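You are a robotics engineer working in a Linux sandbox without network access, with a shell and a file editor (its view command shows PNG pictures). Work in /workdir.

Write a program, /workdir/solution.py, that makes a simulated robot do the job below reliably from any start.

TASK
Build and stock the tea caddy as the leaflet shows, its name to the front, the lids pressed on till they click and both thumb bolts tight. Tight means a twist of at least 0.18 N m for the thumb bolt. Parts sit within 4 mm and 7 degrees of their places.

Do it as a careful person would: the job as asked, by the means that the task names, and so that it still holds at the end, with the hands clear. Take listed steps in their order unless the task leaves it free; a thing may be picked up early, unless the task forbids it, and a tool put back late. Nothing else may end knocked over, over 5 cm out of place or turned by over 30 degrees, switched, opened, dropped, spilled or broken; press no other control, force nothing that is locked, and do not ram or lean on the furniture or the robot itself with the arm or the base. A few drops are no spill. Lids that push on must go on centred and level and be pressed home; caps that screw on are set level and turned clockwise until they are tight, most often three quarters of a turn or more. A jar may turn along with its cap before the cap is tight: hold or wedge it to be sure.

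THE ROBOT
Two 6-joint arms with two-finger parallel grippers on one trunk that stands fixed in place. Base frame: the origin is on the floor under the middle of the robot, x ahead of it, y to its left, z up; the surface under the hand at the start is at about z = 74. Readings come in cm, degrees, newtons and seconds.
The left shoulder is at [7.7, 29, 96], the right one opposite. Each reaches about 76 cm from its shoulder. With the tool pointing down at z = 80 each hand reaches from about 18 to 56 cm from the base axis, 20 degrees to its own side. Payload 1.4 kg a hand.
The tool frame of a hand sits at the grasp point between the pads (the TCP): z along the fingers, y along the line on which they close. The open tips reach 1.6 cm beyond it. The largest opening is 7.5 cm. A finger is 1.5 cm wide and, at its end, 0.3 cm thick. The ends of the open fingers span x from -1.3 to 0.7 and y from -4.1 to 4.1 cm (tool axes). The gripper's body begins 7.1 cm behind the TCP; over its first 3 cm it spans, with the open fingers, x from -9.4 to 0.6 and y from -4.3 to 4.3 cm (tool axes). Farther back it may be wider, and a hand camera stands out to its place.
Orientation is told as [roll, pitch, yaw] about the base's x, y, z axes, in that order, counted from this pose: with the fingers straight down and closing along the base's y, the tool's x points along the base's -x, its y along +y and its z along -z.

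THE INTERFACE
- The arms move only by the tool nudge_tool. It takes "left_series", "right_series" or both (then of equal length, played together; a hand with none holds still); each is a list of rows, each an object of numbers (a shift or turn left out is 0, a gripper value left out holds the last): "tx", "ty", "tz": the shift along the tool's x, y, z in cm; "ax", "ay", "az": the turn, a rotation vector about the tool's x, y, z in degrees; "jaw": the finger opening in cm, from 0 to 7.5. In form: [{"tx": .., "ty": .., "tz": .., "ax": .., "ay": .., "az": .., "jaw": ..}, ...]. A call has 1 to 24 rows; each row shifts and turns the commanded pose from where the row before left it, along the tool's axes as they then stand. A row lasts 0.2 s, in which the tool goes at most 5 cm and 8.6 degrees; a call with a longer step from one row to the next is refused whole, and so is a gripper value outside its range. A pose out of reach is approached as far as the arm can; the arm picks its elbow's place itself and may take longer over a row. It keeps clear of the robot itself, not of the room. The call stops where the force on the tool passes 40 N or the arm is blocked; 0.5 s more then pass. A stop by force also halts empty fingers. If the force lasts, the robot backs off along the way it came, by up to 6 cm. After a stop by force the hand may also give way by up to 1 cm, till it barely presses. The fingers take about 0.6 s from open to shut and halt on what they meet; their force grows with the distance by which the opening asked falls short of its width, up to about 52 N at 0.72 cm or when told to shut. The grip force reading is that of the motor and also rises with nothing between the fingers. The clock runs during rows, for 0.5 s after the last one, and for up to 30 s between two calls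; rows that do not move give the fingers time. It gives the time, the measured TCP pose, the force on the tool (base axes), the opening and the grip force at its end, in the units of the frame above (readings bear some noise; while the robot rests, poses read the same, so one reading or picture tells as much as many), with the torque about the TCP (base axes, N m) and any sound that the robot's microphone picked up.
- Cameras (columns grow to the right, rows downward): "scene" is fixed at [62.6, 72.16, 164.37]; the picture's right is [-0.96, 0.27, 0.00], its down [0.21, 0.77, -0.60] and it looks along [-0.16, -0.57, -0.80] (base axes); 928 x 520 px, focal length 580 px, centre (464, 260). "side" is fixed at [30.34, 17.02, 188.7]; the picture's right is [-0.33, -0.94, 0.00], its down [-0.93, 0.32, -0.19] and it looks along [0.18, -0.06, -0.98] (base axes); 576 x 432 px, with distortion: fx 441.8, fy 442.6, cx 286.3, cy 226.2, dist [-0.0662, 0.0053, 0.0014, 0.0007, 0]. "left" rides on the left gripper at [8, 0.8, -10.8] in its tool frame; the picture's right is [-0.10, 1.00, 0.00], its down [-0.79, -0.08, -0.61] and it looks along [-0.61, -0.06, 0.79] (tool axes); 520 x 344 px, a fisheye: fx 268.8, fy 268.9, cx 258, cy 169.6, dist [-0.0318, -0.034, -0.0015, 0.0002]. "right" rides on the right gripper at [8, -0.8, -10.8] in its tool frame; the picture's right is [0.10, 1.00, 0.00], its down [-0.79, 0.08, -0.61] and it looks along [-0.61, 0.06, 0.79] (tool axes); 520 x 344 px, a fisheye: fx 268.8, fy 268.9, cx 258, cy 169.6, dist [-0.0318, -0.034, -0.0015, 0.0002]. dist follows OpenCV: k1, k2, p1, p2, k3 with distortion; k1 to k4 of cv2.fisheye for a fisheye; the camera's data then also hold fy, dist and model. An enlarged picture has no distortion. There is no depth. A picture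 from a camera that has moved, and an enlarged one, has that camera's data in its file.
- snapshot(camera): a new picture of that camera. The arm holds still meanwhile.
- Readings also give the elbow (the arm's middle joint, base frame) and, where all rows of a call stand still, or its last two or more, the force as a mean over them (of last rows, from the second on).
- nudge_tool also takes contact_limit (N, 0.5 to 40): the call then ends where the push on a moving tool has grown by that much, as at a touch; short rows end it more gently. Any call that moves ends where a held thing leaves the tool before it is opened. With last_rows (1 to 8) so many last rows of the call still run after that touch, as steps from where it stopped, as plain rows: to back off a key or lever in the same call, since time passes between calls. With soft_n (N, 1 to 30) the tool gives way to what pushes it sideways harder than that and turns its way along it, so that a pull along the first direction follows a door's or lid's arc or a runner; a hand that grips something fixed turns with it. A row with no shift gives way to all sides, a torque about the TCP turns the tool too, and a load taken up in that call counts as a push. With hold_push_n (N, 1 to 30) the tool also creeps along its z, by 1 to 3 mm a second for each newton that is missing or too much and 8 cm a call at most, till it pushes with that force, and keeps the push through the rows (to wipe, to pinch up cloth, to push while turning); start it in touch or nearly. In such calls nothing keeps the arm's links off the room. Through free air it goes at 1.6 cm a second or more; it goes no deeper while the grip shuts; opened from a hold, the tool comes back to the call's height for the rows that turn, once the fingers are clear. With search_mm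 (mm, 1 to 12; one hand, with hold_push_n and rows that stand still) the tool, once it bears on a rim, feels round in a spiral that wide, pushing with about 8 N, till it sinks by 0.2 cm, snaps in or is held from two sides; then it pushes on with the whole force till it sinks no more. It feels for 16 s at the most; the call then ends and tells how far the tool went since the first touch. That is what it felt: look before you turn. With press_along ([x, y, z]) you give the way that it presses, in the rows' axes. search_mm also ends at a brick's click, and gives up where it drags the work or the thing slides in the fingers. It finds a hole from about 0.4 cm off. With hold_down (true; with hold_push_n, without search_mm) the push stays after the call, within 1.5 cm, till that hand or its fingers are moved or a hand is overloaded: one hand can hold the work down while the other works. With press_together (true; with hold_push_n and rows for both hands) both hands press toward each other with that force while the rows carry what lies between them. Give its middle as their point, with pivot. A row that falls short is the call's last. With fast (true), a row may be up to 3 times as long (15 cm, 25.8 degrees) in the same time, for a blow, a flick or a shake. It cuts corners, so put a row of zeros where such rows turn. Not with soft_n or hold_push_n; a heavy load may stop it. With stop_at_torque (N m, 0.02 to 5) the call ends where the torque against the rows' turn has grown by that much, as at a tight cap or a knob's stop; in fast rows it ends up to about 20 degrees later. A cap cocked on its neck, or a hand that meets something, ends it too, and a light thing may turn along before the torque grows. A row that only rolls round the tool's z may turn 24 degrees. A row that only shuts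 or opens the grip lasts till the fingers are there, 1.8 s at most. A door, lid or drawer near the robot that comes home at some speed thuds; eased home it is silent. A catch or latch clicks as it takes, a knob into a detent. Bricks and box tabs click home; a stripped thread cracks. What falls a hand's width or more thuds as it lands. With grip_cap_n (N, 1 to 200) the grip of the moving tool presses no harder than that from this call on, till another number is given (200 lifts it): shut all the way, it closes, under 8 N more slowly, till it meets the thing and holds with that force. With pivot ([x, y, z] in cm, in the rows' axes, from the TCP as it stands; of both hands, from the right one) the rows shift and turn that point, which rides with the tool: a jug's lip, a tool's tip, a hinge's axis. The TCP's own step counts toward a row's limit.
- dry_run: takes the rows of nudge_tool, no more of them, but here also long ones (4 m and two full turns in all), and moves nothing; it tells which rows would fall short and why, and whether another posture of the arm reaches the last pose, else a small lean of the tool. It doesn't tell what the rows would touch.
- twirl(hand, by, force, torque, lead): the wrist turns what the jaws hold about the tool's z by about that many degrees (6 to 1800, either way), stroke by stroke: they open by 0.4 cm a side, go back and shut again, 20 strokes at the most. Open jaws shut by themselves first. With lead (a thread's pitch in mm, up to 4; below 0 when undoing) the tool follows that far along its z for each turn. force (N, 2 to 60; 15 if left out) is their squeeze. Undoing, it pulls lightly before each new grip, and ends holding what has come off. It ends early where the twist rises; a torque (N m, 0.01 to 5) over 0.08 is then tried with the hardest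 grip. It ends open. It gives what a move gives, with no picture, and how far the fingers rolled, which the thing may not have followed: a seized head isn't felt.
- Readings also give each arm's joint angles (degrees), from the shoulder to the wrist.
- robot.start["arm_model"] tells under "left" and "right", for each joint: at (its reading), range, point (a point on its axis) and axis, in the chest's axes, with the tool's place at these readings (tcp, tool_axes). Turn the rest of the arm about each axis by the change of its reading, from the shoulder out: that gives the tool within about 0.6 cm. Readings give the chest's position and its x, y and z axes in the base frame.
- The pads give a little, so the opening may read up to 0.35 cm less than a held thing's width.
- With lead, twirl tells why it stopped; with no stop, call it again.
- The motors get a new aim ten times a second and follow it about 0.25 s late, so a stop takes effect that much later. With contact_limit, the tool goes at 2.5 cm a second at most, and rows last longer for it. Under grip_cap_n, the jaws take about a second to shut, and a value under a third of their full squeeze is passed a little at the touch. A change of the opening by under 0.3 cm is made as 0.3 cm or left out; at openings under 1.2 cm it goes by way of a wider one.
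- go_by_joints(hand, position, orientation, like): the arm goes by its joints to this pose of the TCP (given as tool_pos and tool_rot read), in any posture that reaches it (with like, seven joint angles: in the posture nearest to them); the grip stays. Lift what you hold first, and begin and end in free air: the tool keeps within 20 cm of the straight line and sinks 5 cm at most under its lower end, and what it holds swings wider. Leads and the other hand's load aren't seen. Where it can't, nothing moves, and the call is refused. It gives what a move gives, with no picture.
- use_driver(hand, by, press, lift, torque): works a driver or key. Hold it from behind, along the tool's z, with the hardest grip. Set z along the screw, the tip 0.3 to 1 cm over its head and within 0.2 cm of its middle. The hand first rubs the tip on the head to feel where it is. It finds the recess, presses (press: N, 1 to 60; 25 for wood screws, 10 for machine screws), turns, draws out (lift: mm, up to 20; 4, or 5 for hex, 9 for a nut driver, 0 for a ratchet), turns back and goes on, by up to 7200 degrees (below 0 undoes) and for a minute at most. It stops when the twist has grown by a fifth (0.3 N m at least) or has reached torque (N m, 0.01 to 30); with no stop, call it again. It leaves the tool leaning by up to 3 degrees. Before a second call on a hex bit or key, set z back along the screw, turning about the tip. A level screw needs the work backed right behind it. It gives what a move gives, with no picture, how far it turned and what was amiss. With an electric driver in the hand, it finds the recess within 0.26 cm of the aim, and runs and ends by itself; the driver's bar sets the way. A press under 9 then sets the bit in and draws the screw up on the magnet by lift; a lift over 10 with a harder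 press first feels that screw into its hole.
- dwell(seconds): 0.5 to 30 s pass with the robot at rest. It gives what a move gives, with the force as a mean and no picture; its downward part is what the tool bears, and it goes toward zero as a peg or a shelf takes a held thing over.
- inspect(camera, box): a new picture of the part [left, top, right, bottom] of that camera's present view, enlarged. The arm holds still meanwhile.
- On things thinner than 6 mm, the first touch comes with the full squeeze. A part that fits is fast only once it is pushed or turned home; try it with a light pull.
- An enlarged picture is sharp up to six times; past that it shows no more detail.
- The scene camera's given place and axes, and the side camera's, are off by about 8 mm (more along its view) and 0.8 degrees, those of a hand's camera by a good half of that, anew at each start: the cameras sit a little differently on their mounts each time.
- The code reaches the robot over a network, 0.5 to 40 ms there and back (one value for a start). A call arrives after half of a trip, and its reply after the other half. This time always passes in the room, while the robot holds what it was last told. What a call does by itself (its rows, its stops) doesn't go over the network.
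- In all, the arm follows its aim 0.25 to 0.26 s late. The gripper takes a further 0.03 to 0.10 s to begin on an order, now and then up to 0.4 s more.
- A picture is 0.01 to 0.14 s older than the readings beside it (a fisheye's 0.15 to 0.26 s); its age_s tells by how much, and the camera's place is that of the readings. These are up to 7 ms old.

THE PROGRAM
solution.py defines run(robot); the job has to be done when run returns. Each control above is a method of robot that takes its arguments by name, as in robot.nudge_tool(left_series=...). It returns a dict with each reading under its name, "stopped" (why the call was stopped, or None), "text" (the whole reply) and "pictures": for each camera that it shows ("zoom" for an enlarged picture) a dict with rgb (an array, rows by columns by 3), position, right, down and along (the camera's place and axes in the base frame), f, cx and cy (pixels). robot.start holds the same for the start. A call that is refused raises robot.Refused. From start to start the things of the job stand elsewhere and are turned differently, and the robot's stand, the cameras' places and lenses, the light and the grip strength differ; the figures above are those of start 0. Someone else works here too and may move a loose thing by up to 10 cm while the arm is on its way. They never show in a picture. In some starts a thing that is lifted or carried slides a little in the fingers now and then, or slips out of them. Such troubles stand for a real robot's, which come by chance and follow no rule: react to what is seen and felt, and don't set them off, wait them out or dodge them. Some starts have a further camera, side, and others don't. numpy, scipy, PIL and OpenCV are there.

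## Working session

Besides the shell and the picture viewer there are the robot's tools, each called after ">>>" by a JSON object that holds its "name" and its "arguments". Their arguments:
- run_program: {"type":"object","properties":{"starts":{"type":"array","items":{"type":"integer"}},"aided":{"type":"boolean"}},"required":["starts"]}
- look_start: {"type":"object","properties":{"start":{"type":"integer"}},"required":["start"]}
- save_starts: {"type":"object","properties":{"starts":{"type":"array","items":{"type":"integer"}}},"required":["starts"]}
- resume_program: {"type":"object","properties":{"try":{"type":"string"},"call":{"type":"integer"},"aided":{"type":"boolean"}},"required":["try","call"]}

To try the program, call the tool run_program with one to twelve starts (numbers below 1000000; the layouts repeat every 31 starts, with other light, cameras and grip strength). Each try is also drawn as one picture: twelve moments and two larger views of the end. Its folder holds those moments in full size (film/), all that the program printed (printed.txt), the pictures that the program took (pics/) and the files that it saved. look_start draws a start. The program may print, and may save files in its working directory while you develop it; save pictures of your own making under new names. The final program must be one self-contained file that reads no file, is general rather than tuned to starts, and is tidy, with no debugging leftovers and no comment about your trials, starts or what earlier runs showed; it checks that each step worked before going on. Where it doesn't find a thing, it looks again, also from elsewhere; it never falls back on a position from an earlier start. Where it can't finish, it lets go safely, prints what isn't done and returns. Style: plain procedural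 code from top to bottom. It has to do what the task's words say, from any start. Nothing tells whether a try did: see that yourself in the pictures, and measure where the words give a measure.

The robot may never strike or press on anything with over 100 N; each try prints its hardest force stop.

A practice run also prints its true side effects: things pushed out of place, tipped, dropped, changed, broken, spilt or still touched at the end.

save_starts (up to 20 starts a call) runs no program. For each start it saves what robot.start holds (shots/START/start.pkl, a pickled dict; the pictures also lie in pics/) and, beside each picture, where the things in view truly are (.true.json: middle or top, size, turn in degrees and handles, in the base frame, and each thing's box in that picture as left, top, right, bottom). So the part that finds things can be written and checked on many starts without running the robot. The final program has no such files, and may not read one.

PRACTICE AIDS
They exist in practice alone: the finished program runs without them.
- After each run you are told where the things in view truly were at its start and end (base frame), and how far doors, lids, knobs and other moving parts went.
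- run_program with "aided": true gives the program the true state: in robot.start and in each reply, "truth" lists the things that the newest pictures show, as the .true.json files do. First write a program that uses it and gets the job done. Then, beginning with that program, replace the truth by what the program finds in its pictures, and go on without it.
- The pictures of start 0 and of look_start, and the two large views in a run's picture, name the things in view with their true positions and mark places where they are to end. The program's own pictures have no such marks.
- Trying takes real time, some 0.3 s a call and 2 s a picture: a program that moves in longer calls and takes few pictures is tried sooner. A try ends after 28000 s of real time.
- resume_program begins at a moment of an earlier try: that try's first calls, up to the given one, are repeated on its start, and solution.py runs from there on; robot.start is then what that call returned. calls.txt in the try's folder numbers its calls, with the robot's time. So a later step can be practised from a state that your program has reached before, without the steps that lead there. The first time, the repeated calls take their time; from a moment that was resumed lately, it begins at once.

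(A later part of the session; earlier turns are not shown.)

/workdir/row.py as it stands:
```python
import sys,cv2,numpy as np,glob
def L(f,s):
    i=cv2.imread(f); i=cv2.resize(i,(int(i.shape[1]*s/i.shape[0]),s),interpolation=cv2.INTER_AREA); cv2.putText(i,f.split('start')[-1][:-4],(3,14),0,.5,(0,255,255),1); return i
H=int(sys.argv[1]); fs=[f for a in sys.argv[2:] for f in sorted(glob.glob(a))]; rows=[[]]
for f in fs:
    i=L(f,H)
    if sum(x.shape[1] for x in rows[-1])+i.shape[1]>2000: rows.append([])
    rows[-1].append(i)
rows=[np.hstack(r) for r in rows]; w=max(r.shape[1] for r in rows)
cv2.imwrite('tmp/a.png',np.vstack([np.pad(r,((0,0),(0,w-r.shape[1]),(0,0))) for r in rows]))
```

```bash
cd /workdir; echo S7; grep MARK runs/025_start7/log.txt | tr '\n' ' '; echo;  sed -n '/MARK 4/,$p' runs/025_start7/log.txt | grep -v "stops so far: 1, the hardest at 40 N$" | cut -c1-200 | awk 'NR<60'
```

```text
S7
18/47 MARK survey real 109 112/146 MARK 0 real 371 147/194 MARK 1 real 477 178/233 MARK 2 real 558 218/302 MARK 3 real 707 261/359 MARK 4 real 836 454/660 MARK 5 real 1439 
261/359 MARK 4 real 836
261/359 PLAN coffee 0.9 right [ 1. 10. -0.] [0.   0.   4.06] direct 0s
262/365   drive l 18  True dq [ -55.79  -24.49  -21.08   62.69  -46.66 -100.6 ] eq [ 0.61 -0.07  0.55 -0.76  0.53  0.97] e [ 0.09 -0.12 -0.12] F [-1. -2. -2.] o 7.49
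263/365   find bar True [21.92 10.61] [21.9  10.67]
263/365   find long rack True [30.11  6.73] [30.08  6.86]
263/365   find beaker True [51.51 33.74] [51.54 33.7 ]
264/370   drive r 17  True dq [ 20.93  21.46  13.02 -36.01  31.06  66.71] eq [ 0.12  0.2  -0.17 -0.14  0.1  -0.11] e [ 0.13  0.01 -0.01] F [-2.  0. -1.] o 7.49
265/370 look#49 coffee 0.99  ri0.99/53 d [ 0.02  0.    0.    0.    0.   -0.24] at [38.64 -5.83 -0.   -0.    0.   90.45] 
266/373   drive r 6  True dq [ -0.04   6.25   5.34 -11.45   0.07   0.21] eq [-0.02 -0.35  0.71 -0.38 -0.19  0.12] e [-0.2   0.07 -0.08] F [0. 0. 1.] o 7.49
267/373 look#50 coffee 0.98  ri0.98/63 d [ 0.03 -0.01  0.    0.    0.   -0.04] at [38.66 -5.81 -0.   -0.    0.   90.4 ] 
268/374   drive r 1  True dq [-0.04  0.96 -0.43 -0.46  0.1  -0.16] eq [ 0.01  0.13 -0.15  0.23 -0.01 -0.07] e [-0.02  0.01 -0.01] F [-2. -0.  0.] o 7.49
269/376   drive r 4  True dq [-0.01  3.1   1.77 -5.1   0.01  0.08] eq [ 0.09 -0.18  0.26 -0.06  0.    0.1 ] e [-0.09  0.06  0.  ] F [-0. -1.  1.] o 7.49
271/379   drive r 3  True dq [-0.   -2.36 -1.11  3.47 -0.   -0.  ] eq [-0.03 -0.36 -0.17  0.11  0.04 -0.02] e [ 0.17 -0.05  0.23] F [ 0. -0. -1.] o 4.93
272/379 look#51 coffee 0.95  ri0.95/52 d [ 0.16 -0.   -0.14 -0.11 -0.97  0.06] at [38.64 -5.47  1.51 -0.11 -1.38 90.39] 
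274/386   drive r 26  True dq [ 56.67  42.45 -85.1   45.45  -5.36 -32.6 ] eq [ 0.07  0.07  0.34 -0.08  0.06  0.12] e [-0.01 -0.02 -0.13] F [ 4.  4. -0.] o 4.93
276/386 look#52 coffee 0.62 x3 ri0.62/25 d [ 0.06 -0.02 -0.01 -0.05 -0.55  0.03] at [ -2.84  -2.7    6.09   0.46  -0.17 179.94] 
277/386 look#53 tray 0.94  ri0.94/220 d [-0.   -0.01  0.    0.   -0.   -0.07] at [ 0.  0.  0.  0.  0. -0.] 
278/389   drive r 2  True dq [ 0.43 -0.65  5.01 -4.53  0.52  0.37] eq [ 0.12 -0.09  0.35 -0.12  0.3  -0.13] e [-0.08 -0.05 -0.07] F [ 2.  2. -0.] o 4.93
279/390   drive r 1  True dq [-0.16  0.18 -0.52  0.24 -0.34  0.08] eq [-0.17 -0.09  0.46 -0.1  -0.18 -0.13] e [-0.01 -0.17 -0.13] F [0. 0. 0.] o 4.93
280/391   drive r 1  True dq [ 0.17  0.09 -0.47  0.11  0.17  0.13] eq [ 0.06  0.21 -0.46  0.61  0.04 -0.11] e [-0.09 -0.05  0.03] F [-2. -3. -1.] o 4.93
281/392   drive r 1  True dq [-0.06 -0.2   0.44 -0.59 -0.04  0.11] eq [-0.03 -0.04  0.59 -0.45  0.04  0.23] e [-0.03 -0.07 -0.22] F [ 2.  4. -1.] o 4.93
282/393   drive r 1  True dq [ 0.02  0.06 -0.62  0.47 -0.04 -0.23] eq [ 0.    0.01  0.22 -0.1   0.   -0.04] e [-0.03 -0.04 -0.1 ] F [-1. -3. -2.] o 4.93
283/394   drive r 1  True dq [-0.01 -0.01 -0.23  0.11 -0.01  0.04] eq [ 0.01  0.    0.21 -0.09  0.01 -0.04] e [-0.03 -0.04 -0.09] F [-2. -1. -1.] o 4.93
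285/394 look#54 coffee 0.69 x3 ri0.69/35 d [-0.01 -0.01 -0.02 -0.03  0.17 -0.04] at [  -2.94   -2.96    4.32    0.01    0.19 -179.92] 
286/397   drive r 4 T True dq [-0.11  0.05  2.67 -2.87 -0.11 -0.02] eq [-0.02  0.04 -0.17 -0.17  0.02  0.13] e [0.09 0.09 0.03] F [-0.  1.  0.] o 4.93
287/399   drive r 5 T True dq [ 0.04  1.1   3.23 -4.03 -0.04 -0.13] eq [ 0.    0.1  -0.88  0.3   0.11 -0.  ] e [0.19 0.2  0.29] F [-1.  0. -0.] o 4.93
289/402   drive r 4  True dq [-0.04 -1.33 -5.44  6.77 -0.   -0.04] eq [ 0.06 -0.03 -0.84  0.16  0.06  0.05] e [0.14 0.25 0.39] F [ 0. -2.  0.] o 5.73
290/402 look#55 coffee 0.72 x2 ri0.72/31 d [ 0.23 -0.14  0.7  -0.4  -5.11 -0.18] at [ -3.13  -2.76   1.9   -0.4   -5.11 179.84] 
290/402 PLAN coffee 0.7 left [-90.   5.   0.] [0.   0.   4.06] direct 0s
292/410   drive r 27  True dq [-77.91 -71.78  62.51   9.1  -25.87 -34.67] eq [-0.27 -0.37  0.48 -0.17 -0.35 -0.23] e [-0.12  0.01 -0.04] F [ 0.  1. -1.] o 7.49
294/415   drive l 19  True dq [ 62.01  42.83 -19.6  -15.85  27.31  19.69] eq [ 0.2  -0.27 -0.3   0.4   0.26  0.27] e [-0.02 -0.08  0.29] F [-2.  1.  0.] o 7.49
295/415 look#56 coffee 0.20 x2 le0.86/294 d [ 0.01  0.01 -0.01  0.2  -0.05  0.15] at [  -3.33   -2.78    1.74    0.08   -6.33 -179.75] 
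299/415   find tray True [41.07  5.85] [41.05  5.94]
299/415 PLAN coffee 1.0 right [91. 21.  0.] [-0.    0.    4.11] direct 0s
300/423   drive l 19  True dq [-62.54 -43.    20.37  15.69 -28.07 -20.72] eq [ 0.2  -0.58  0.02 -0.15  0.05 -0.01] e [ 0.   -0.18  0.24] F [ 0. -0. -1.] o 7.49
303/430   drive r 27  True dq [ 75.24  57.84 -45.14 -20.75  17.44  33.77] eq [-0.09  0.18 -0.5   0.27 -0.09 -0.11] e [0.08 0.04 0.1 ] F [-2. -3. -1.] o 7.49
304/430 look#57 coffee 0.76  ri0.93/275 d [-0.02  0.01  0.   -0.2   0.15  0.04] at [  -3.32   -2.79    1.73   -0.08   -6.23 -179.69] 
305/433   drive r 6  True dq [ 0.35  2.12  8.12 -9.94  0.28  0.05] eq [-0.18 -0.19  0.19 -0.08 -0.2  -0.05] e [ 0.01 -0.05  0.05] F [-0.  1.  0.] o 7.49
306/433 look#58 coffee 0.63  ri0.90/323 d [ 0.04 -0.01 -0.18  0.03 -0.35 -0.02] at [  -3.38   -2.78    1.56   -0.05   -6.58 -179.71] 
307/434   drive r 1  True dq [ 0.1   0.42  0.77 -1.39 -0.09  0.08] eq [ 0.01  0.18 -0.43  0.33 -0.08  0.06] e [0.   0.06 0.04] F [ 1. -1.  0.] o 7.49
308/436   drive r 3  True dq [ 0.01  1.44  2.45 -3.99  0.08 -0.04] eq [-0.04  0.08 -0.23  0.16  0.02  0.13] e [0.03 0.02 0.03] F [1. 1. 1.] o 7.49
310/440   drive r 7  True dq [-0.05 -3.12 -4.48  7.62 -0.01 -0.05] eq [ 0.02  0.31 -0.14  0.24  0.14 -0.  ] e [-0.07 -0.06 -0.22] F [ 2.  1. -1.] o 4.93
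311/440 look#59 coffee 0.58  ri0.58/37 d [-0.31 -0.05 -0.38  0.18  5.32 -0.06] at [  -3.01   -2.85    5.1     0.4    -0.79 -179.88] 
312/443   drive r 11  True dq [ 0.33 -0.51 -1.75  2.53  0.92  0.21] eq [-0.06 -0.27  0.48 -0.22 -0.14 -0.23] e [-0.04 -0.07  0.01] F [ 0. -0.  0.] o 4.93
314/443 look#60 coffee 0.68 x3 ri0.68/37 d [ 0.15  0.04 -0.09  0.1  -0.21 -0.07] at [  -2.99   -2.92    6.25    0.09   -0.39 -179.9 ] 
315/443 look#61 tray 0.94  ri0.94/202 d [-0.01  0.01  0.   -0.   -0.    0.04] at [0. 0. 0. 0. 0. 0.] 
316/447   drive r 2  True dq [ 0.09  1.21  2.06 -3.07  0.37  0.07] eq [-0.02  0.13 -0.19  0.25  0.12 -0.11] e [ 0.01 -0.05 -0.03] F [ 1. -0.  0.] o 4.93
317/448   drive r 1  True dq [-0.   -0.13  0.19 -0.25 -0.14  0.08] eq [-0.03  0.01 -0.13  0.14  0.03  0.02] e [ 0.03 -0.02  0.04] F [ 0. -0. -1.] o 4.93
319/448 look#62 coffee 0.52 x4 ri0.52/29 d [-0.04 -0.01  0.    0.04  0.22  0.02] at [  -2.82   -2.84    4.41    0.03    0.33 -179.97] 
320/451   drive r 4 T True dq [ 0.04  0.62  2.02 -2.94 -0.17  0.13] eq [ 0.01  0.19 -0.31  0.05 -0.02 -0.07] e [ 0.05  0.1  -0.01] F [1. 1. 0.] o 4.93
321/453   drive r 5 T True dq [-0.01  1.66  2.4  -3.99  0.02  0.06] eq [ 0.01 -0.07 -0.44  0.46 -0.05 -0.16] e [0.03 0.09 0.23] F [ 0. -0.  4.] o 4.93
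323/456   drive r 4  True dq [-0.04 -2.62 -3.51  6.14 -0.01 -0.04] eq [-0.   -0.17 -0.04 -0.34 -0.02 -0.05] e [0.11 0.16 0.18] F [ 0. -0. -1.] o 5.73
324/456 look#63 coffee 0.72 x2 ri0.72/34 d [ 0.09  0.09  0.59  0.09 -6.4   0.59] at [  -2.99   -2.99    1.79    0.05   -6.4  -179.42] 
324/456 PLAN coffee 1.5 left [-89.  -6.  -0.] [0.   0.   3.95] direct 1s
326/464   drive r 28  True dq [-75.16 -59.29  37.57  29.81 -18.46 -33.39] eq [-0.44 -0.41  0.55 -0.42 -0.39 -0.48] e [-0.03  0.03 -0.02] F [ 1.  2. -1.] o 7.49
328/469   drive l 19  True dq [ 66.13  51.18 -29.34  -6.69  35.67  24.86] eq [-0.22  0.62 -1.    0.42 -0.64 -0.3 ] e [ 0.16 -0.21 -0.07] F [-1.  3.  0.] o 7.49
329/469 look#64 coffee 0.69  le0.88/276 d [ 0.34  0.02 -0.26  0.88 -1.08  0.5 ] at [  -3.44   -3.01    1.51    0.87   -7.81 -178.9 ] 
330/472   drive l 6  True dq [-0.05  3.57  6.6  -8.96  0.76  0.41] eq [-0.08 -0.19  0.38 -0.16  0.   -0.07] e [-0.09  0.12 -0.02] F [-0.  0.  1.] o 7.49
331/472 look#65 coffee 0.67  le0.85/251 d [ 0.08 -0.06 -0.05  0.24  0.19 -0.32] at [  -3.53   -2.96    1.47    1.15   -7.62 -179.23] 
```

```bash
cd /workdir; python3 row.py 480 'runs/025_start4/ov/013_*' 'runs/025_start4/ov/014_*' 'runs/025_start4/ov/023_*'
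```

```text
(no output)
```

View /workdir/tmp/a.png

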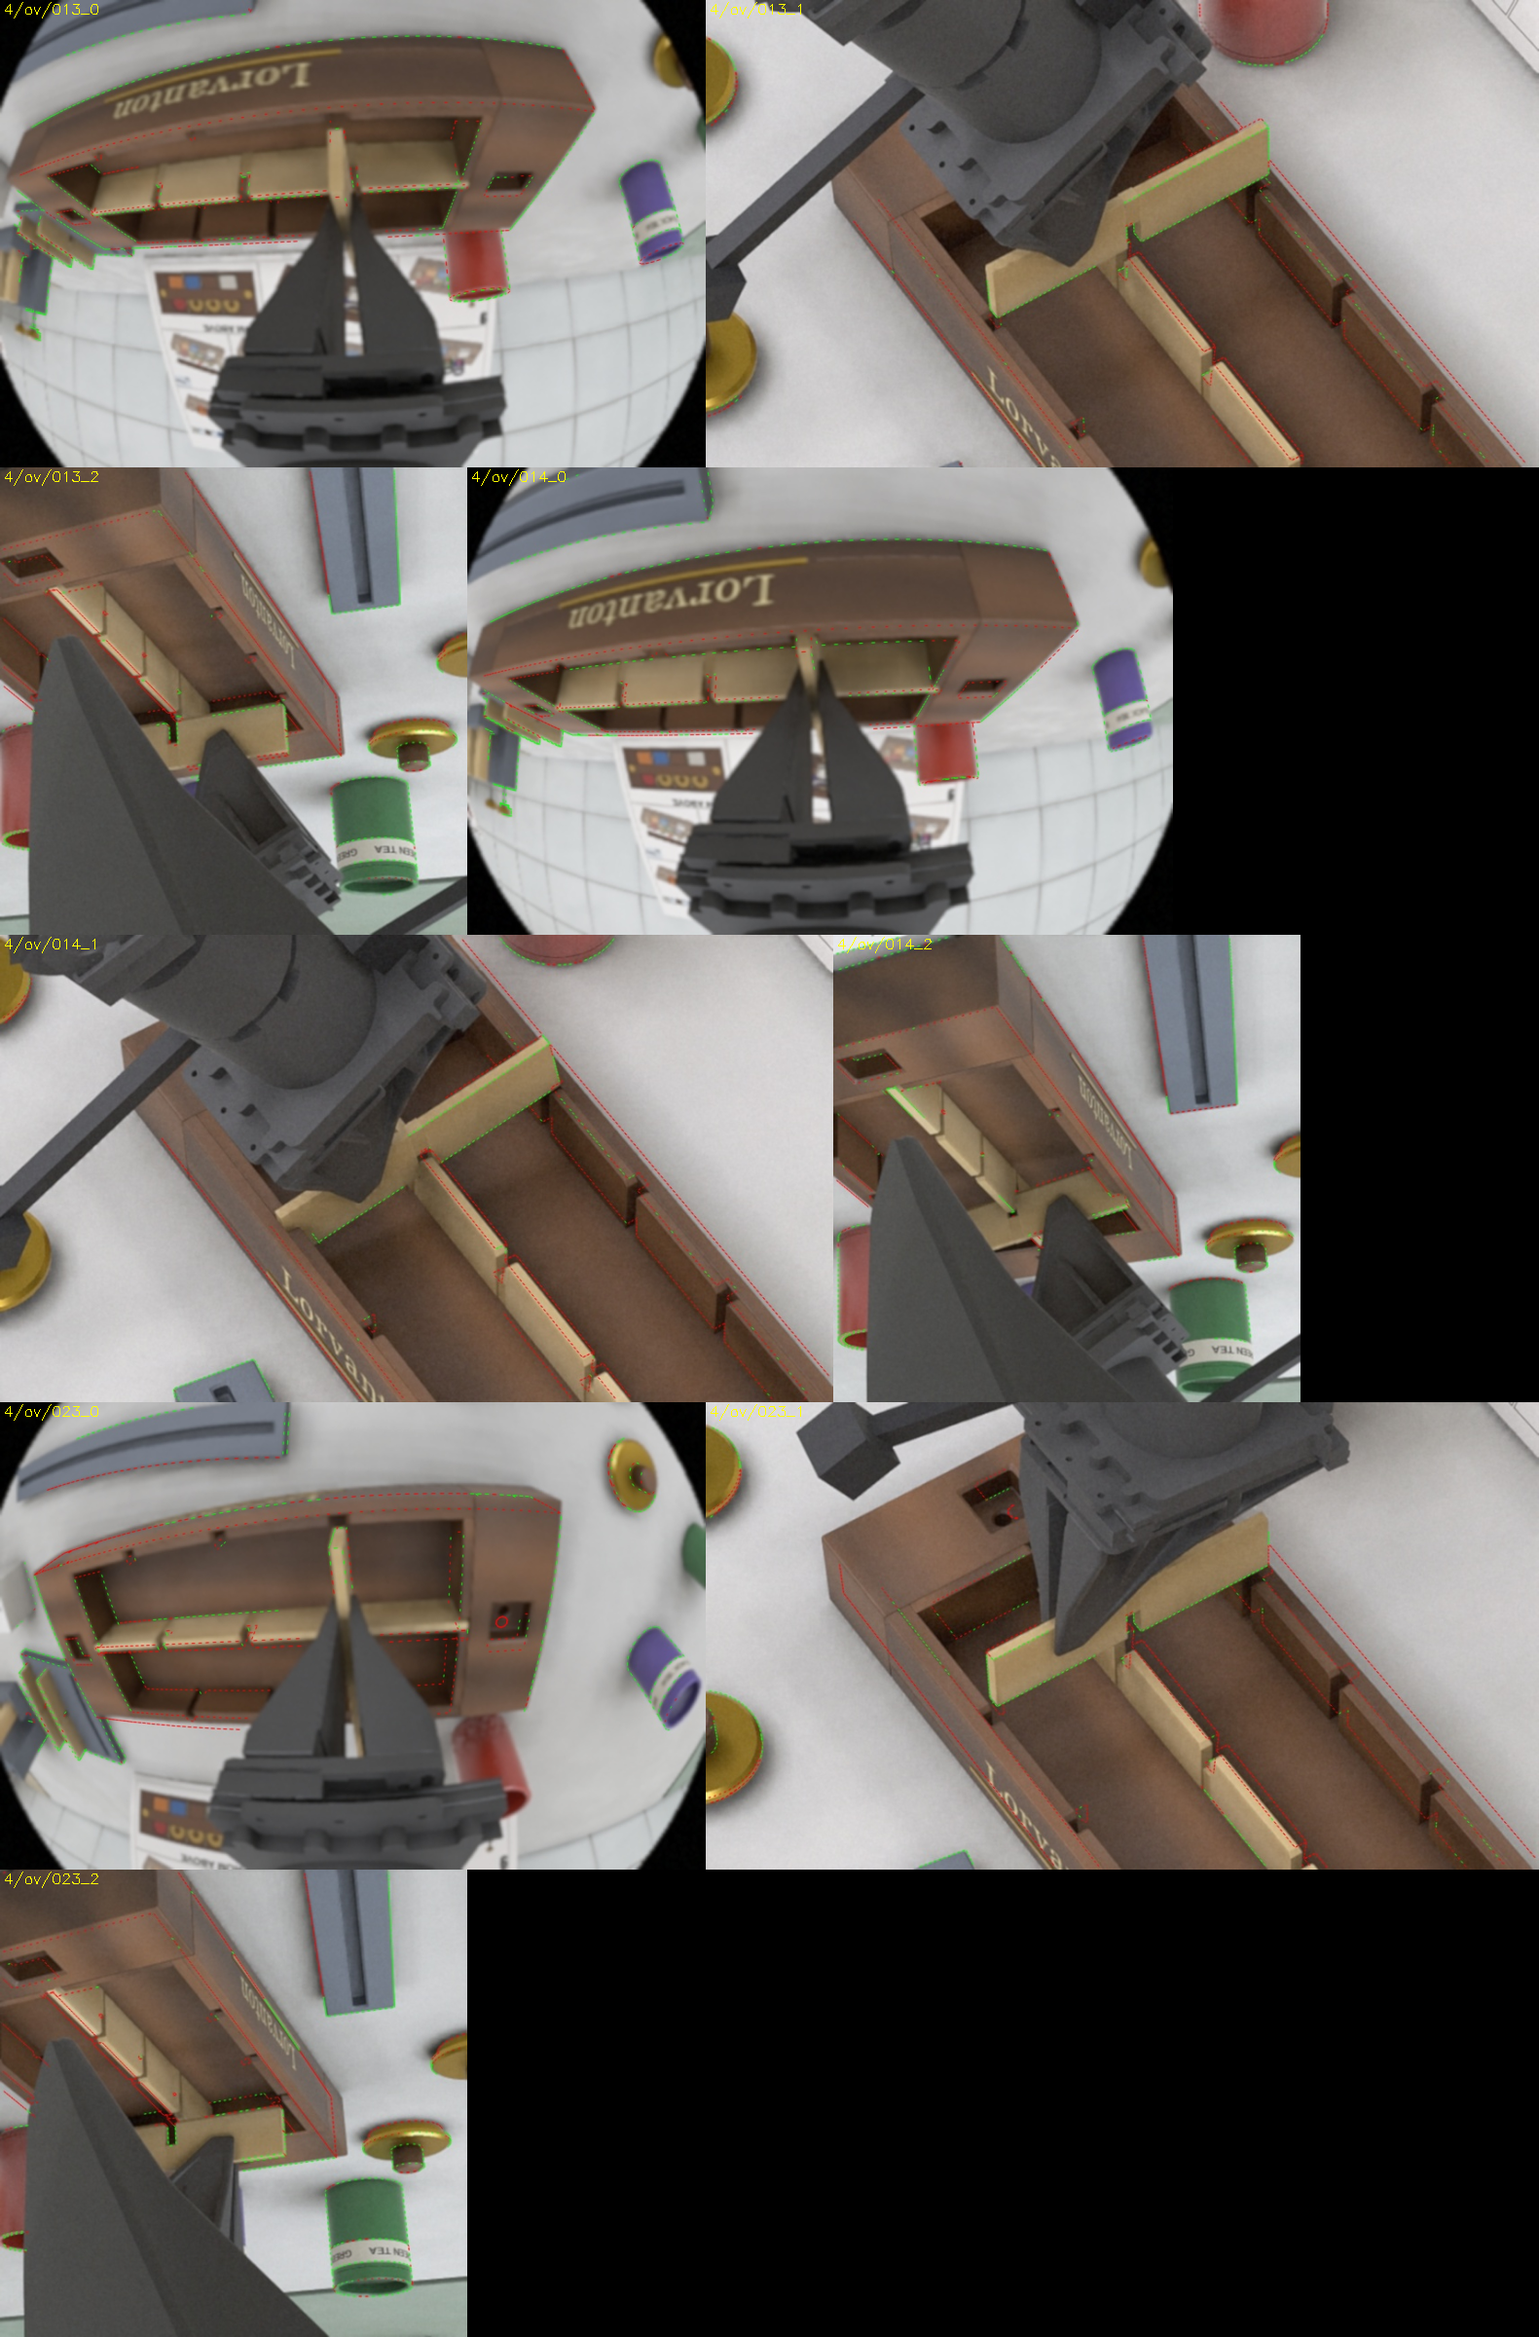

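```bash
cd /workdir; python3 row.py 430 'runs/025_start7/ov/054_*' 'runs/025_start7/ov/055_*' 'runs/025_start7/ov/057_*' 'runs/025_start7/ov/064_*'; head -30 runs/025_start4/calls.txt | cut -c1-200; ls runs/025_start4/pics | head -30 | tr '\n' ' '; cat runs/025_start4/pics/$(ls runs/025_start4/pics | grep json | sed -n 8p)
```

```text
1 4.7 s nudge_tool
2 7.8 s nudge_tool
3 7.9 s snapshot
4 8.2 s snapshot
5 8.5 s snapshot
6 8.6 s snapshot
7 33.1 s nudge_tool
8 37.9 s nudge_tool
9 37.9 s snapshot
10 37.9 s snapshot
11 38.0 s snapshot
12 38.0 s snapshot
13 44.1 s nudge_tool
14 47.9 s nudge_tool
15 47.9 s snapshot
16 48.0 s snapshot
17 48.9 s inspect
18 49.3 s inspect
19 53.8 s nudge_tool
20 53.9 s snapshot
21 59.1 s nudge_tool
22 59.2 s snapshot
23 59.2 s inspect
24 59.2 s inspect
25 62.7 s nudge_tool
26 62.7 s snapshot
27 62.8 s inspect
28 62.8 s inspect
29 65.3 s nudge_tool
30 66.3 s nudge_tool
000_left.json 000_left.png 000_right.json 000_right.png 000_scene.json 000_scene.png 000_side.json 000_side.png 004_left.json 004_left.png 005_right.json 005_right.png 006_scene.json 006_scene.png 007_side.json 007_side.png 011_left.json 011_left.png 012_right.json 012_right.png 013_scene.json 013_scene.png 014_side.json 014_side.png 018_left.json 018_left.png 019_right.json 019_right.png 020_zoom.json 020_zoom.png {"position": [51.37, 42.08, 183.1], "right": [-0.8695, 0.4939, 0.0], "down": [0.4726, 0.832, -0.2905], "along": [-0.1435, -0.2526, -0.9569], "f": 459.2, "cx": 286.3, "cy": 226.2, "fy": 460.0, "dist": [-0.0662, 0.0053, 0.0014, 0.0007, 0], "model": "radial", "age_s": 0.078}
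```

View /workdir/tmp/a.png

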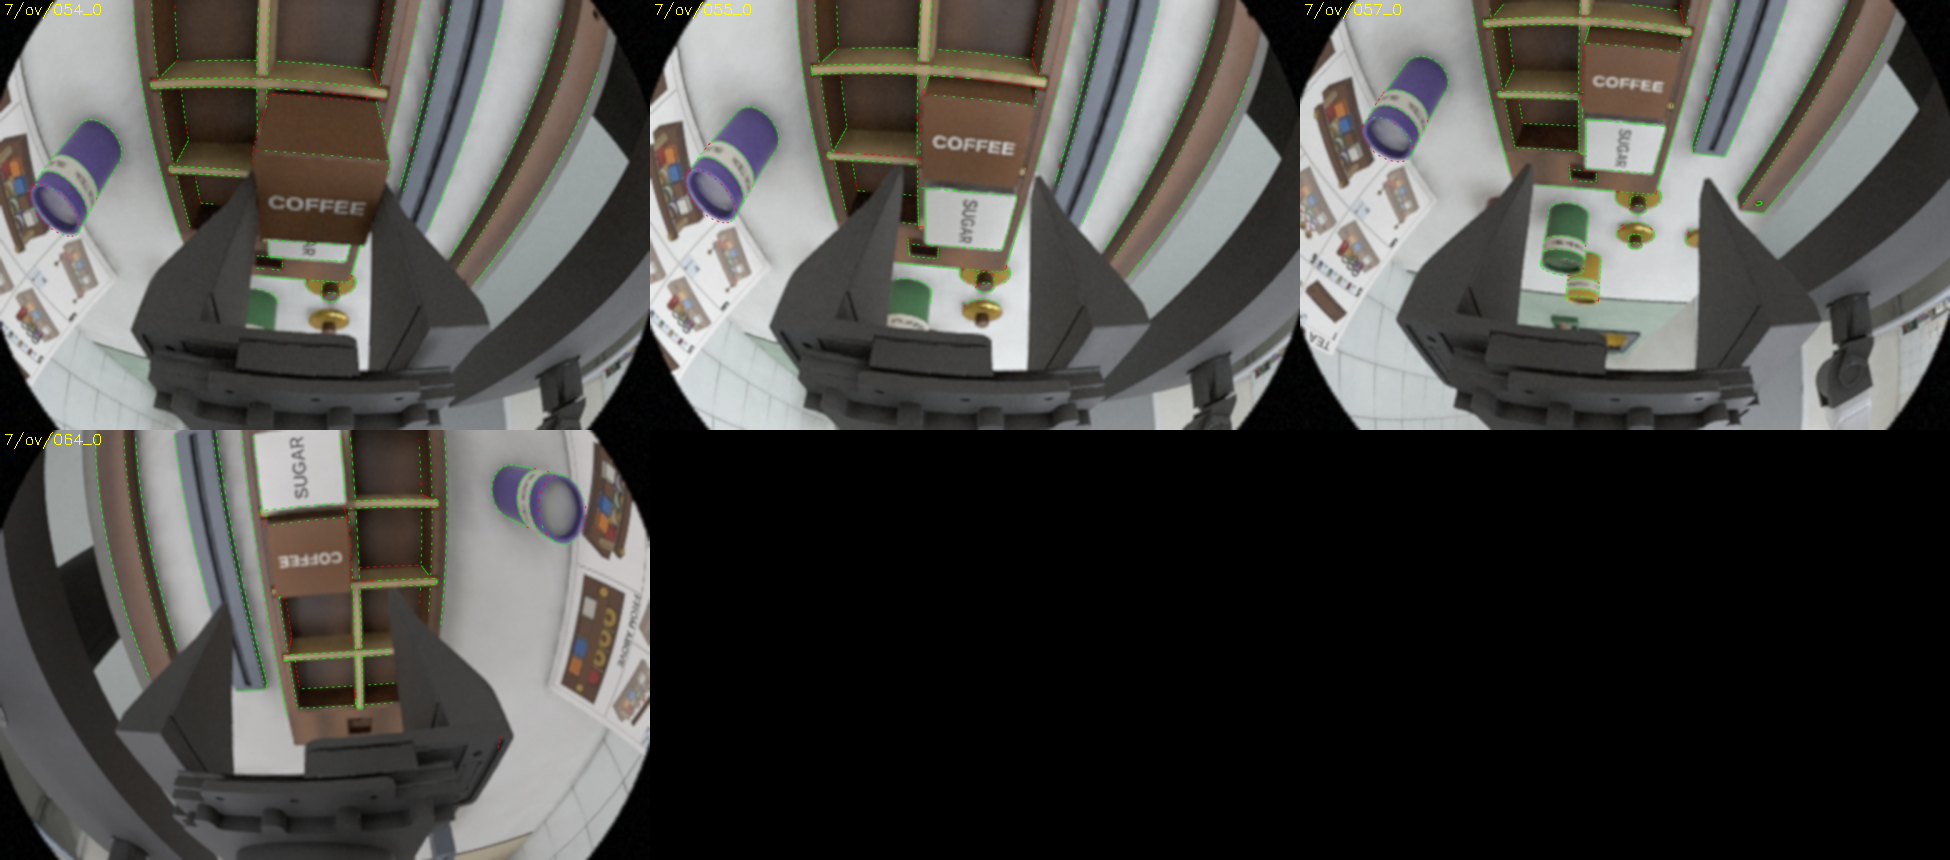

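```bash
cd /workdir; grep MARK runs/025_start6/log.txt | tr '\n' ' '; echo;  sed -n '/MARK 12/,$p' runs/025_start6/log.txt | grep -v "stops so far: 1, the hardest at 40 N$" | grep -v "drive . [12]  " | cut -c1-190 | awk 'NR<60'
```

```text
18/49 MARK survey real 110 75/113 MARK 0 real 267 121/171 MARK 1 real 406 156/219 MARK 2 real 517 188/261 MARK 3 real 594 254/354 MARK 4 real 829 371/554 MARK 5 real 1141 407/610 MARK 6 real 1238 437/656 MARK 7 real 1311 507/752 MARK 8 real 1526 539/800 MARK 9 real 1629 575/848 MARK 10 real 1733 627/914 MARK 11 real 1872 667/965 MARK 12 real 1993 696/1054 MARK 13 real 2128 1073/1690 MARK 14 real 3303 
667/965 MARK 12 real 1993
667/965 PLAN lid 1.2 left [45. 10.  0.] [-0.   -0.    2.26] direct 2s
668/973   drive l 23  False dq [-33.57 -51.67  77.22 -32.84   6.51  41.09] eq [ 0.38  4.9   1.45 -4.1   1.36  0.94] e [-0.43  0.07 -2.38] F [0. 0. 1.] o 4.16
668/973 PLAN lid 1.4 left [ 0. -0.  0.] [0.   0.   2.15] direct 1s
669/978   drive l 16  False dq [  2.36   4.77 -10.9   12.08  -7.27 -42.69] eq [ 0.48  5.16  1.33 -4.51  1.04  0.7 ] e [-0.27  0.03 -2.59] F [-1.  1.  1.] o 4.16
669/978 PLAN lid 1.5 left [90. 15.  0.] [0.   0.   2.31] direct 2s
670/985   drive l 23  False dq [ -0.69 -15.36   8.03   3.76  13.87  88.91] eq [ 0.78  4.64  1.5  -4.47  0.96  0.73] e [-0.14 -0.04 -2.23] F [ 0. -0. -1.] o 4.16
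670/985 PLAN lid 1.6 right [135.  40.  -0.] [-0.   -0.    2.42] direct 1s
672/994   drive l 30  False dq [ -19.72  -15.04  -32.58   37.57  -47.48 -156.78] eq [ 1.89  1.4   4.29 -5.06  1.72  2.25] e [ 0.43 -0.25 -2.54] F [-1. -1. -2.] o 7.46
673/994   find long rack True [29.58  4.57] [29.64  4.73]
675/1002   drive r 31  True dq [ 89.96  55.39 -26.62 -34.47  -6.18   7.24] eq [ 0.27 -0.36  0.37 -0.56  0.13  0.33] e [-0.12  0.1   0.14] F [-2. -2. -0.] o 4.16
676/1002 look#131 lid 0.64  ri0.64/39 d [-0.02  0.07  0.    0.    0.    0.  ] at [-12.82 -20.3    0.     0.     0.    90.35] 
677/1004   drive r 6  True dq [-0.07  5.31  3.17 -8.02 -0.23 -0.35] eq [ 0.17 -0.1   0.15  0.15  0.24  0.08] e [-0.13 -0.08 -0.03] F [1. 0. 2.] o 4.16
678/1004 look#132 lid 0.52 x2 ri0.52/44 d [ 0.02 -0.    0.    0.    0.    0.  ] at [-12.81 -20.28   0.     0.     0.    90.35] 
681/1007   TEXT nudge_tool right hand out of reach, approached as far as the arm can: row 2 (row 2: the arm would meet the robot's body; short by 0.4 cm and 0.0 degrees)
681/1008   drive r 3  False dq [ 0.1   1.94  0.68 -2.69  0.    0.19] eq [ 0.09 -1.62 -0.02  0.94  0.   -0.07] e [-0.02  0.18  1.23] F [1. 1. 1.] o 4.16
682/1008   TEXT nudge_tool right hand out of reach, approached as far as the arm can: row 1 (row 1: the arm would meet the robot's body; short by 1.3 cm and 1.0 degrees)
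683/1008   TEXT nudge_tool right hand out of reach, approached as far as the arm can: row 1 (row 1: the arm would meet the robot's body; short by 1.6 cm and 2.0 degrees)
684/1009   TEXT nudge_tool right hand out of reach, approached as far as the arm can: row 1 (row 1: the arm would meet the robot's body; short by 1.5 cm and 2.0 degrees)
686/1012 PLAN lid 1.5 left [-75.  15.   0.] [-0.   -0.    2.31] direct 1s
688/1021   drive r 32  True dq [-89.46 -60.13  23.22  43.17   6.97  -7.39] eq [ 0.28 -0.48  0.68 -0.23  0.77  0.11] e [-0.21 -0.01 -0.2 ] F [ 0. -0.  0.] o 7.46
690/1025   drive l 13  False dq [ 15.39   8.79  27.28 -28.73  14.96 -12.44] eq [ 0.56  5.22  1.38 -4.54  0.91  0.92] e [-0.29  0.   -2.41] F [0. 0. 2.] o 4.16
690/1025 PLAN lid 1.6 left [-45. -10.  -0.] [-0.   0.   2.2] direct 2s
691/1030   drive l 14  False dq [ 48.75  11.81 -17.05  15.19  13.75  77.97] eq [ 0.22  5.25  0.68 -3.82 -0.61  0.01] e [-0.28 -0.04 -2.52] F [-0.  1.  1.] o 4.16
691/1030 PLAN lid 1.7 left [30.  5.  0.] [-0.    0.    2.21] direct 2s
692/1037   drive l 20  False dq [-51.05 -16.97  10.35 -10.01   2.73  24.18] eq [ 0.29  4.56  1.73 -4.86  1.05  0.28] e [-0.24  0.13 -2.41] F [ 1. -0. -0.] o 4.16
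692/1037 PLAN lid 1.8 right [75. 45. -0.] [-0.    0.    2.42] direct 2s
693/1044   drive l 22  False dq [-15.95 -20.04 -28.42  41.78 -34.48 -93.16] eq [ 1.89  1.39  4.43 -5.22  1.95  2.26] e [ 0.42 -0.18 -2.62] F [-2. -2. -1.] o 7.46
696/1050   TEXT nudge_tool right hand out of reach, approached as far as the arm can: row 20 (row 20: the arm would meet the other arm; short by 1.7 cm and 0.0 degrees)
696/1054   drive r 46  False dq [ 96.6   82.1  -72.43 -47.19  27.09  71.52] eq [ -0.92 -15.07   6.68   0.87   1.65   0.68] e [ 0.91 -1.23 11.81] F [ -4. -16.   8.] o 4.16
696/1054 MARK 13 real 2128
696/1054 PLAN lid 1.4 left [45. 10.  0.] [-0.   -0.    2.26] direct 2s
698/1066   drive r 40  True dq [-95.9  -66.5   65.36  46.48 -29.55 -72.26] eq [ 8.69  2.61 -4.78  0.05  8.65  5.06] e [1.45 0.83 0.7 ] F [ 1. -1.  2.] o 7.48
700/1072   drive l 23  False dq [ 15.13   8.59  26.81 -34.84  35.51 106.62] eq [ 0.65  5.18  1.98 -4.77  1.08  0.4 ] e [-0.56 -0.04 -2.6 ] F [ 0. -0.  1.] o 4.16
700/1072 PLAN lid 1.6 right [135.  40.  -0.] [-0.   -0.    2.42] direct 2s
702/1080   drive l 24  False dq [ -16.97  -16.11  -32.97   44.88  -38.67 -108.62] eq [ 2.16  1.04  4.76 -5.33  1.77  2.37] e [ 0.36 -0.4  -2.62] F [-1. -2. -2.] o 7.46
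705/1087   drive r 30  True dq [ 80.84  51.98 -22.08 -35.1  -15.48   2.43] eq [-0.34  1.   -0.22  0.24 -0.15 -0.37] e [ 0.21 -0.28 -0.7 ] F [-1. -2.  0.] o 4.18
706/1087 look#133 lid 0.59  ri0.59/40 d [-0.03  0.02  0.    0.    0.    0.  ] at [-12.81 -20.3    0.     0.     0.    90.32] 
707/1089   drive r 5  True dq [ 0.53  3.93  3.72 -8.7   0.03  0.28] eq [-0.02  0.13 -0.51  0.98  0.01 -0.06] e [-0.03 -0.1   0.06] F [-0.  1.  1.] o 4.18
708/1089 look#134 lid 0.50 x2 ri0.50/43 d [ 0.03 -0.02  0.    0.    0.    0.  ] at [-12.79 -20.27   0.     0.     0.    90.32] 
711/1092   TEXT nudge_tool right hand out of reach, approached as far as the arm can: row 2 (row 2: the arm would meet the robot's body; short by 0.6 cm and 0.0 degrees)
711/1093   drive r 3  False dq [ 0.17  1.92  0.75 -3.07  0.15  0.33] eq [-0.01 -1.78 -0.56  1.8  -0.09 -0.05] e [0.05 0.2  1.56] F [ 1. -0.  1.] o 4.18
712/1093   TEXT nudge_tool right hand out of reach, approached as far as the arm can: row 1 (row 1: the arm would meet the robot's body; short by 1.7 cm and 1.0 degrees)
713/1094   TEXT nudge_tool right hand out of reach, approached as far as the arm can: row 1 (row 1: the arm would meet the robot's body; short by 1.9 cm and 1.0 degrees)
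714/1094   TEXT nudge_tool right hand out of reach, approached as far as the arm can: row 1 (row 1: the arm would meet the robot's body; short by 1.7 cm and 1.0 degrees)
716/1097 PLAN lid 1.6 left [90. 15.  0.] [0.   0.   2.31] direct 2s
718/1106   drive r 31  True dq [-89.57 -59.92  22.78  43.26   6.94  -7.33] eq [-0.46 -0.75  0.65  0.06  0.26 -0.77] e [-0.3  -0.11 -0.04] F [ 0.  0. -0.] o 7.48
721/1114   drive l 30  False dq [ 16.92   9.25  26.58 -27.78  44.84 153.89] eq [ 0.85  5.35  2.15 -4.39  0.97  0.75] e [-0.84 -0.11 -2.69] F [ 0. -0.  1.] o 4.16
721/1114 PLAN lid 1.8 left [ 0. -5.  0.] [0.   0.   2.18] direct 2s
722/1121   drive l 23  False dq [ -0.35   9.6  -16.31  10.23 -15.45 -90.09] eq [ 0.39  4.84  1.32 -4.06  1.02  0.93] e [-0.39  0.03 -2.53] F [-2. -0.  0.] o 4.16
722/1121 PLAN lid 1.8 left [-45. -10.  -0.] [-0.   0.   2.2] direct 2s
723/1126   drive l 16  False dq [46.65 -2.92 -2.65  8.21 -1.79  1.  ] eq [ 0.27  4.58  0.78 -3.77 -0.72  0.35] e [-0.28 -0.15 -2.31] F [-0.  1. -1.] o 4.16
723/1126 PLAN lid 1.8 right [75. 45. -0.] [-0.    0.    2.42] direct 2s
724/1132   drive l 18  False dq [-66.76 -31.79 -16.43  26.85 -30.6  -69.04] eq [ 1.87  0.79  4.99 -5.    1.9   2.06] e [ 0.12 -0.31 -2.65] F [-0. -0. -1.] o 7.46
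727/1139   TEXT nudge_tool right hand out of reach, approached as far as the arm can: row 22 (row 22: the arm would meet the other arm; short by 2.0 cm and 0.0 degrees)
727/1144   drive r 48  False dq [ 97.26  82.42 -72.34 -47.41  27.49  72.3 ] eq [ -0.39 -17.02   8.66  -0.39   1.88   0.44] e [ 0.32 -1.17 12.86] F [ -5. -14.   9.] o 4.18
727/1144 PLAN lid 2.1 right [-15. -10.   0.] [ 0.  -0.   2.2] direct 2s
728/1144   TEXT nudge_tool left hand out of reach, approached as far as the arm can: row 12 (row 12: the arm would meet the other arm; short by 0.7 cm and 2.0 degrees)
728/1149   drive l 16  False dq [  0.33  -2.35  -4.81  12.78 -10.75  -1.77] eq [ 2.3   2.35 -8.35  4.34  3.68  3.04] e [0.82 0.35 2.56] F [1. 1. 1.] o 7.46
```

```bash
cd /workdir; grep -B16 "MARK 12" runs/025_start6/log.txt | cut -c1-210; for s in 6 7; do echo; grep -E "PLAN|press|MARK" runs/025_start$s/log.txt | awk '/MARK 12/{exit}1' | cut -c1-90 | awk '{printf "%s | ", $0} /MARK/{print ""}' | sed 's/PLAN //g; s/  */ /g' | cut -c1-420; done
```

```text
650/943 look#128 lid 0.70 x4 le0.62/37 si0.80/28 d [ 0.24  0.05 -0.48  0.28 -9.97  0.03] at [-8.64  3.19  8.58  0.43 -9.91 59.86] 
651/947   drive l 3  True dq [  0.35  12.01 -21.66  19.51   0.8    0.32] eq [-0.03 -0.08 -0.01 -0.02  0.18 -0.06] e [0.1  0.19 0.12] F [-3.  2. -1.] o 1.66
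652/948   drive l 1  True dq [ 0.21  0.14  0.02 -0.04 -0.18  0.11] eq [-0.07  0.19  0.08 -0.05 -0.3   0.03] e [-0.05 -0.01 -0.17] F [-2.  2. -0.] o 1.66
653/949   drive l 1  True dq [ 0.07 -0.19 -0.08  0.05  0.3  -0.03] eq [-0.13 -0.12  0.23 -0.23  0.18 -0.03] e [ 0.07  0.13 -0.01] F [ 2. -2. -0.] o 1.66
654/950   drive l 1  True dq [ 0.13  0.12 -0.23  0.23 -0.18  0.03] eq [-0.01  0.04  0.06  0.02 -0.21 -0.01] e [-0.05 -0.03 -0.05] F [-1.  0. -0.] o 1.66
655/951   drive l 1  True dq [ 0.01 -0.04 -0.06 -0.02  0.21  0.01] eq [-0.04 -0.09  0.24 -0.17  0.18  0.06] e [ 0.02  0.08 -0.03] F [ 0. -0. -0.] o 1.66
656/952   drive l 1  True dq [ 0.04  0.09 -0.24  0.17 -0.18 -0.06] eq [-0.05  0.07 -0.1   0.14 -0.21  0.06] e [-0.03 -0.01 -0.01] F [0. 0. 0.] o 1.66
659/952 look#129 lid 0.47 x6 le0.55/42 d [-0.01  0.01 -0.02  0.05 -0.71 -0.  ] at [-8.75  3.04  9.09  0.15 -0.79 60.17] 
660/956   drive l 4 T True dq [ 0.17  1.08  0.44 -0.93  0.18 -0.  ] eq [-0.06 -0.42  0.55 -0.33 -0.05 -0.09] e [-0.02  0.06  0.08] F [ 1. -1.  0.] o 1.66
661/957   drive l 1 T True dq [ 0.07  0.57  0.08 -0.45  0.05  0.1 ] eq [-0.13 -0.15 -0.16  0.12 -0.05 -0.07] e [0.09 0.06 0.18] F [-2.  1.  1.] o 1.66
662/959   press 10 {} [ 0.05  0.01 -0.11] [1.9, 0.0, 7.3]
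663/961   press 18 {} [-0.17  0.09 -0.36] [2.9, -1.0, 12.9]
664/961   TEXT nudge_tool heard: snap
664/963   press 28 {} [-0.09  0.   -0.2 ] [1.1, 0.6, 21.4]
666/965   drive l 4  True dq [-0.04 -1.   -5.25  6.26  0.   -0.04] eq [-0.01  0.85  5.19 -6.14 -0.11 -0.01] e [ 0.01 -0.   -2.96] F [-3.  2.  6.] o 2.46
667/965 look#130 lid 0.75  le0.75/36 d [-0.    0.01 -0.11 -0.1   0.47 -0.  ] at [-8.73  2.99  7.96  0.17  0.28 60.  ] 
667/965 MARK 12 real 1993

18/49 MARK survey real 110 | 
18/49 long divider 0.7 right [80. 10. 0.] [0. 0. 2.06] direct 0s | 75/113 MARK 0 real 267 | 
75/113 short divider 1.2 right [-3. 15. 0.] [2.6 0. 2.11] direct 1s | 121/171 MARK 1 real 406 | 
121/171 short divider 0.9 right [-3. 10. 0.] [ 2.6 -0. 2.06] direct 1s | 149/212 press 8 {'search_mm': 4} [-0.17 -0.15 -1.96] [1.5, 1.6, -0.2] | 156/219 MARK 2 real 517 | 
156/219 short divider 1.8 right [-3. 30. 0.] [ 3.4 -0. 2.2] direct 0s | 188/261 MARK 3 real 594 | 
188/261 sugar 1.5 right [49. 30. -0.] [ 0. -0. 4.2] direct 0s | 215/315 press 8 {'search_mm': 4} [-0.23 0.1 -0.41] [-0.9, -3.2, 7.9] | 254/354 MARK 4 real 829 | 
254/354 coffee 2.9 right [ 4. -15. 0.] [0. 0. 4.02] [ 27.37 -14. 74. ] 9s | 274/392 coffee 0.8 left [-91. 10. 0.] [-0. 0. 4.06] direct 0s | 320/452 coffee 0.7 left [-1. 9. -0.] [-0. -0. 4.06] direct 0s | 326/458 coffee 0.9 right [89. 15. 1.] [-0. -0. 4.11] direct 1s | 335/476 coffee 1.4 left [-91. -5. -1.] [-0. -0. 3.98] direct 2s | 344/492 coffee 1.5 left [-1. 19. -1.] [-0. -0. 4.15] direct 1s | 350/502 coffee 1.6 r
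375/554 creamer 0.9 right [40. 10. 0.] [0. 0. 4.06] direct 0s | 381/569 creamer 1.1 right [37. 10. 0.] [-0. -0. 4.06] direct 1s | 407/610 MARK 6 real 1238 | 
407/610 cocoa 0.9 right [-55. 10. 0.] [0. 0. 4.06] direct 0s | 437/656 MARK 7 real 1311 | 
437/656 black tea 0.5 left [15. 10. 0.] [-0. 0. 6.36] direct 0s | 507/752 MARK 8 real 1526 | 
507/752 green tea 1.1 right [30. 30. 0.] [0. 0. 6.5] direct 0s | 539/800 MARK 9 real 1629 | 
539/800 camomile 0.7 left [ 0. 15. 0.] [0. 0. 6.41] direct 0s | 575/848 MARK 10 real 1733 | 
575/848 beaker 1.1 left [30. 20. 0.] [0. 0. 6.45] direct 0s | 627/914 MARK 11 real 1872 | 
627/914 lid 0.5 left [ 0. 10. 0.] [0. 0. 2.26] direct 1s | 662/959 press 10 {} [ 0.05 0.01 -0.11] [1.9, 0.0, 7.3] | 663/961 press 18 {} [-0.17 0.09 -0.36] [2.9, -1.0, 12.9] | 664/963 press 28 {} [-0.09 0. -0.2 ] [1.1, 0.6, 21.4] | 

18/47 MARK survey real 109 | 
18/47 long divider 0.7 left [-88. 10. 0.] [-0. 0. 2.06] direct 0s | 60/90 long divider 0.9 left [-87. 10. -7.] [-0. -0. 2.06] direct 0s | 112/146 MARK 0 real 371 | 
116/146 short divider 1.3 right [ 8. 20. 0.] [2.6 0. 2.15] direct 1s | 147/194 MARK 1 real 477 | 
147/194 short divider 0.9 right [ 8. 10. 0.] [2.6 0. 2.06] direct 1s | 178/233 MARK 2 real 558 | 
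178/233 short divider 1.5 right [ 8. 10. 0.] [-3.4 -0. 2.06] direct 0s | 184/239 short divider 1.8 right [ 9. 25. 0.] [3.4 0. 2.18] direct 0s | 211/296 press 8 {'search_mm': 4} [-0.2 0.16 -2.5 ] [-0.8, -4.2, 8.7] | 218/302 MARK 3 real 707 | 
218/302 sugar 1.5 left [-72. 30. -0.] [ 0. -0. 4.2] direct 1s | 261/359 MARK 4 real 836 | 
261/359 coffee 0.9 right [ 1. 10. -0.] [0. 0. 4.06] direct 0s | 290/402 coffee 0.7 left [-90. 5. 0.] [0. 0. 4.06] direct 0s | 299/415 coffee 1.0 right [91. 21. 0.] [-0. 0. 4.11] direct 0s | 324/456 coffee 1.5 left [-89. -6. -0.] [0. 0. 3.95] direct 1s | 369/530 press 8 {'search_mm': 4} [0.03 0.26 0.04] [-2.7, 3.8, 7.9] | 398/576 press 8 {'search_mm': 4} [-0.06 -0.1 -0.35] [2.5, 3.3, 8.7] | 425/618 press 8 {'search_mm
```

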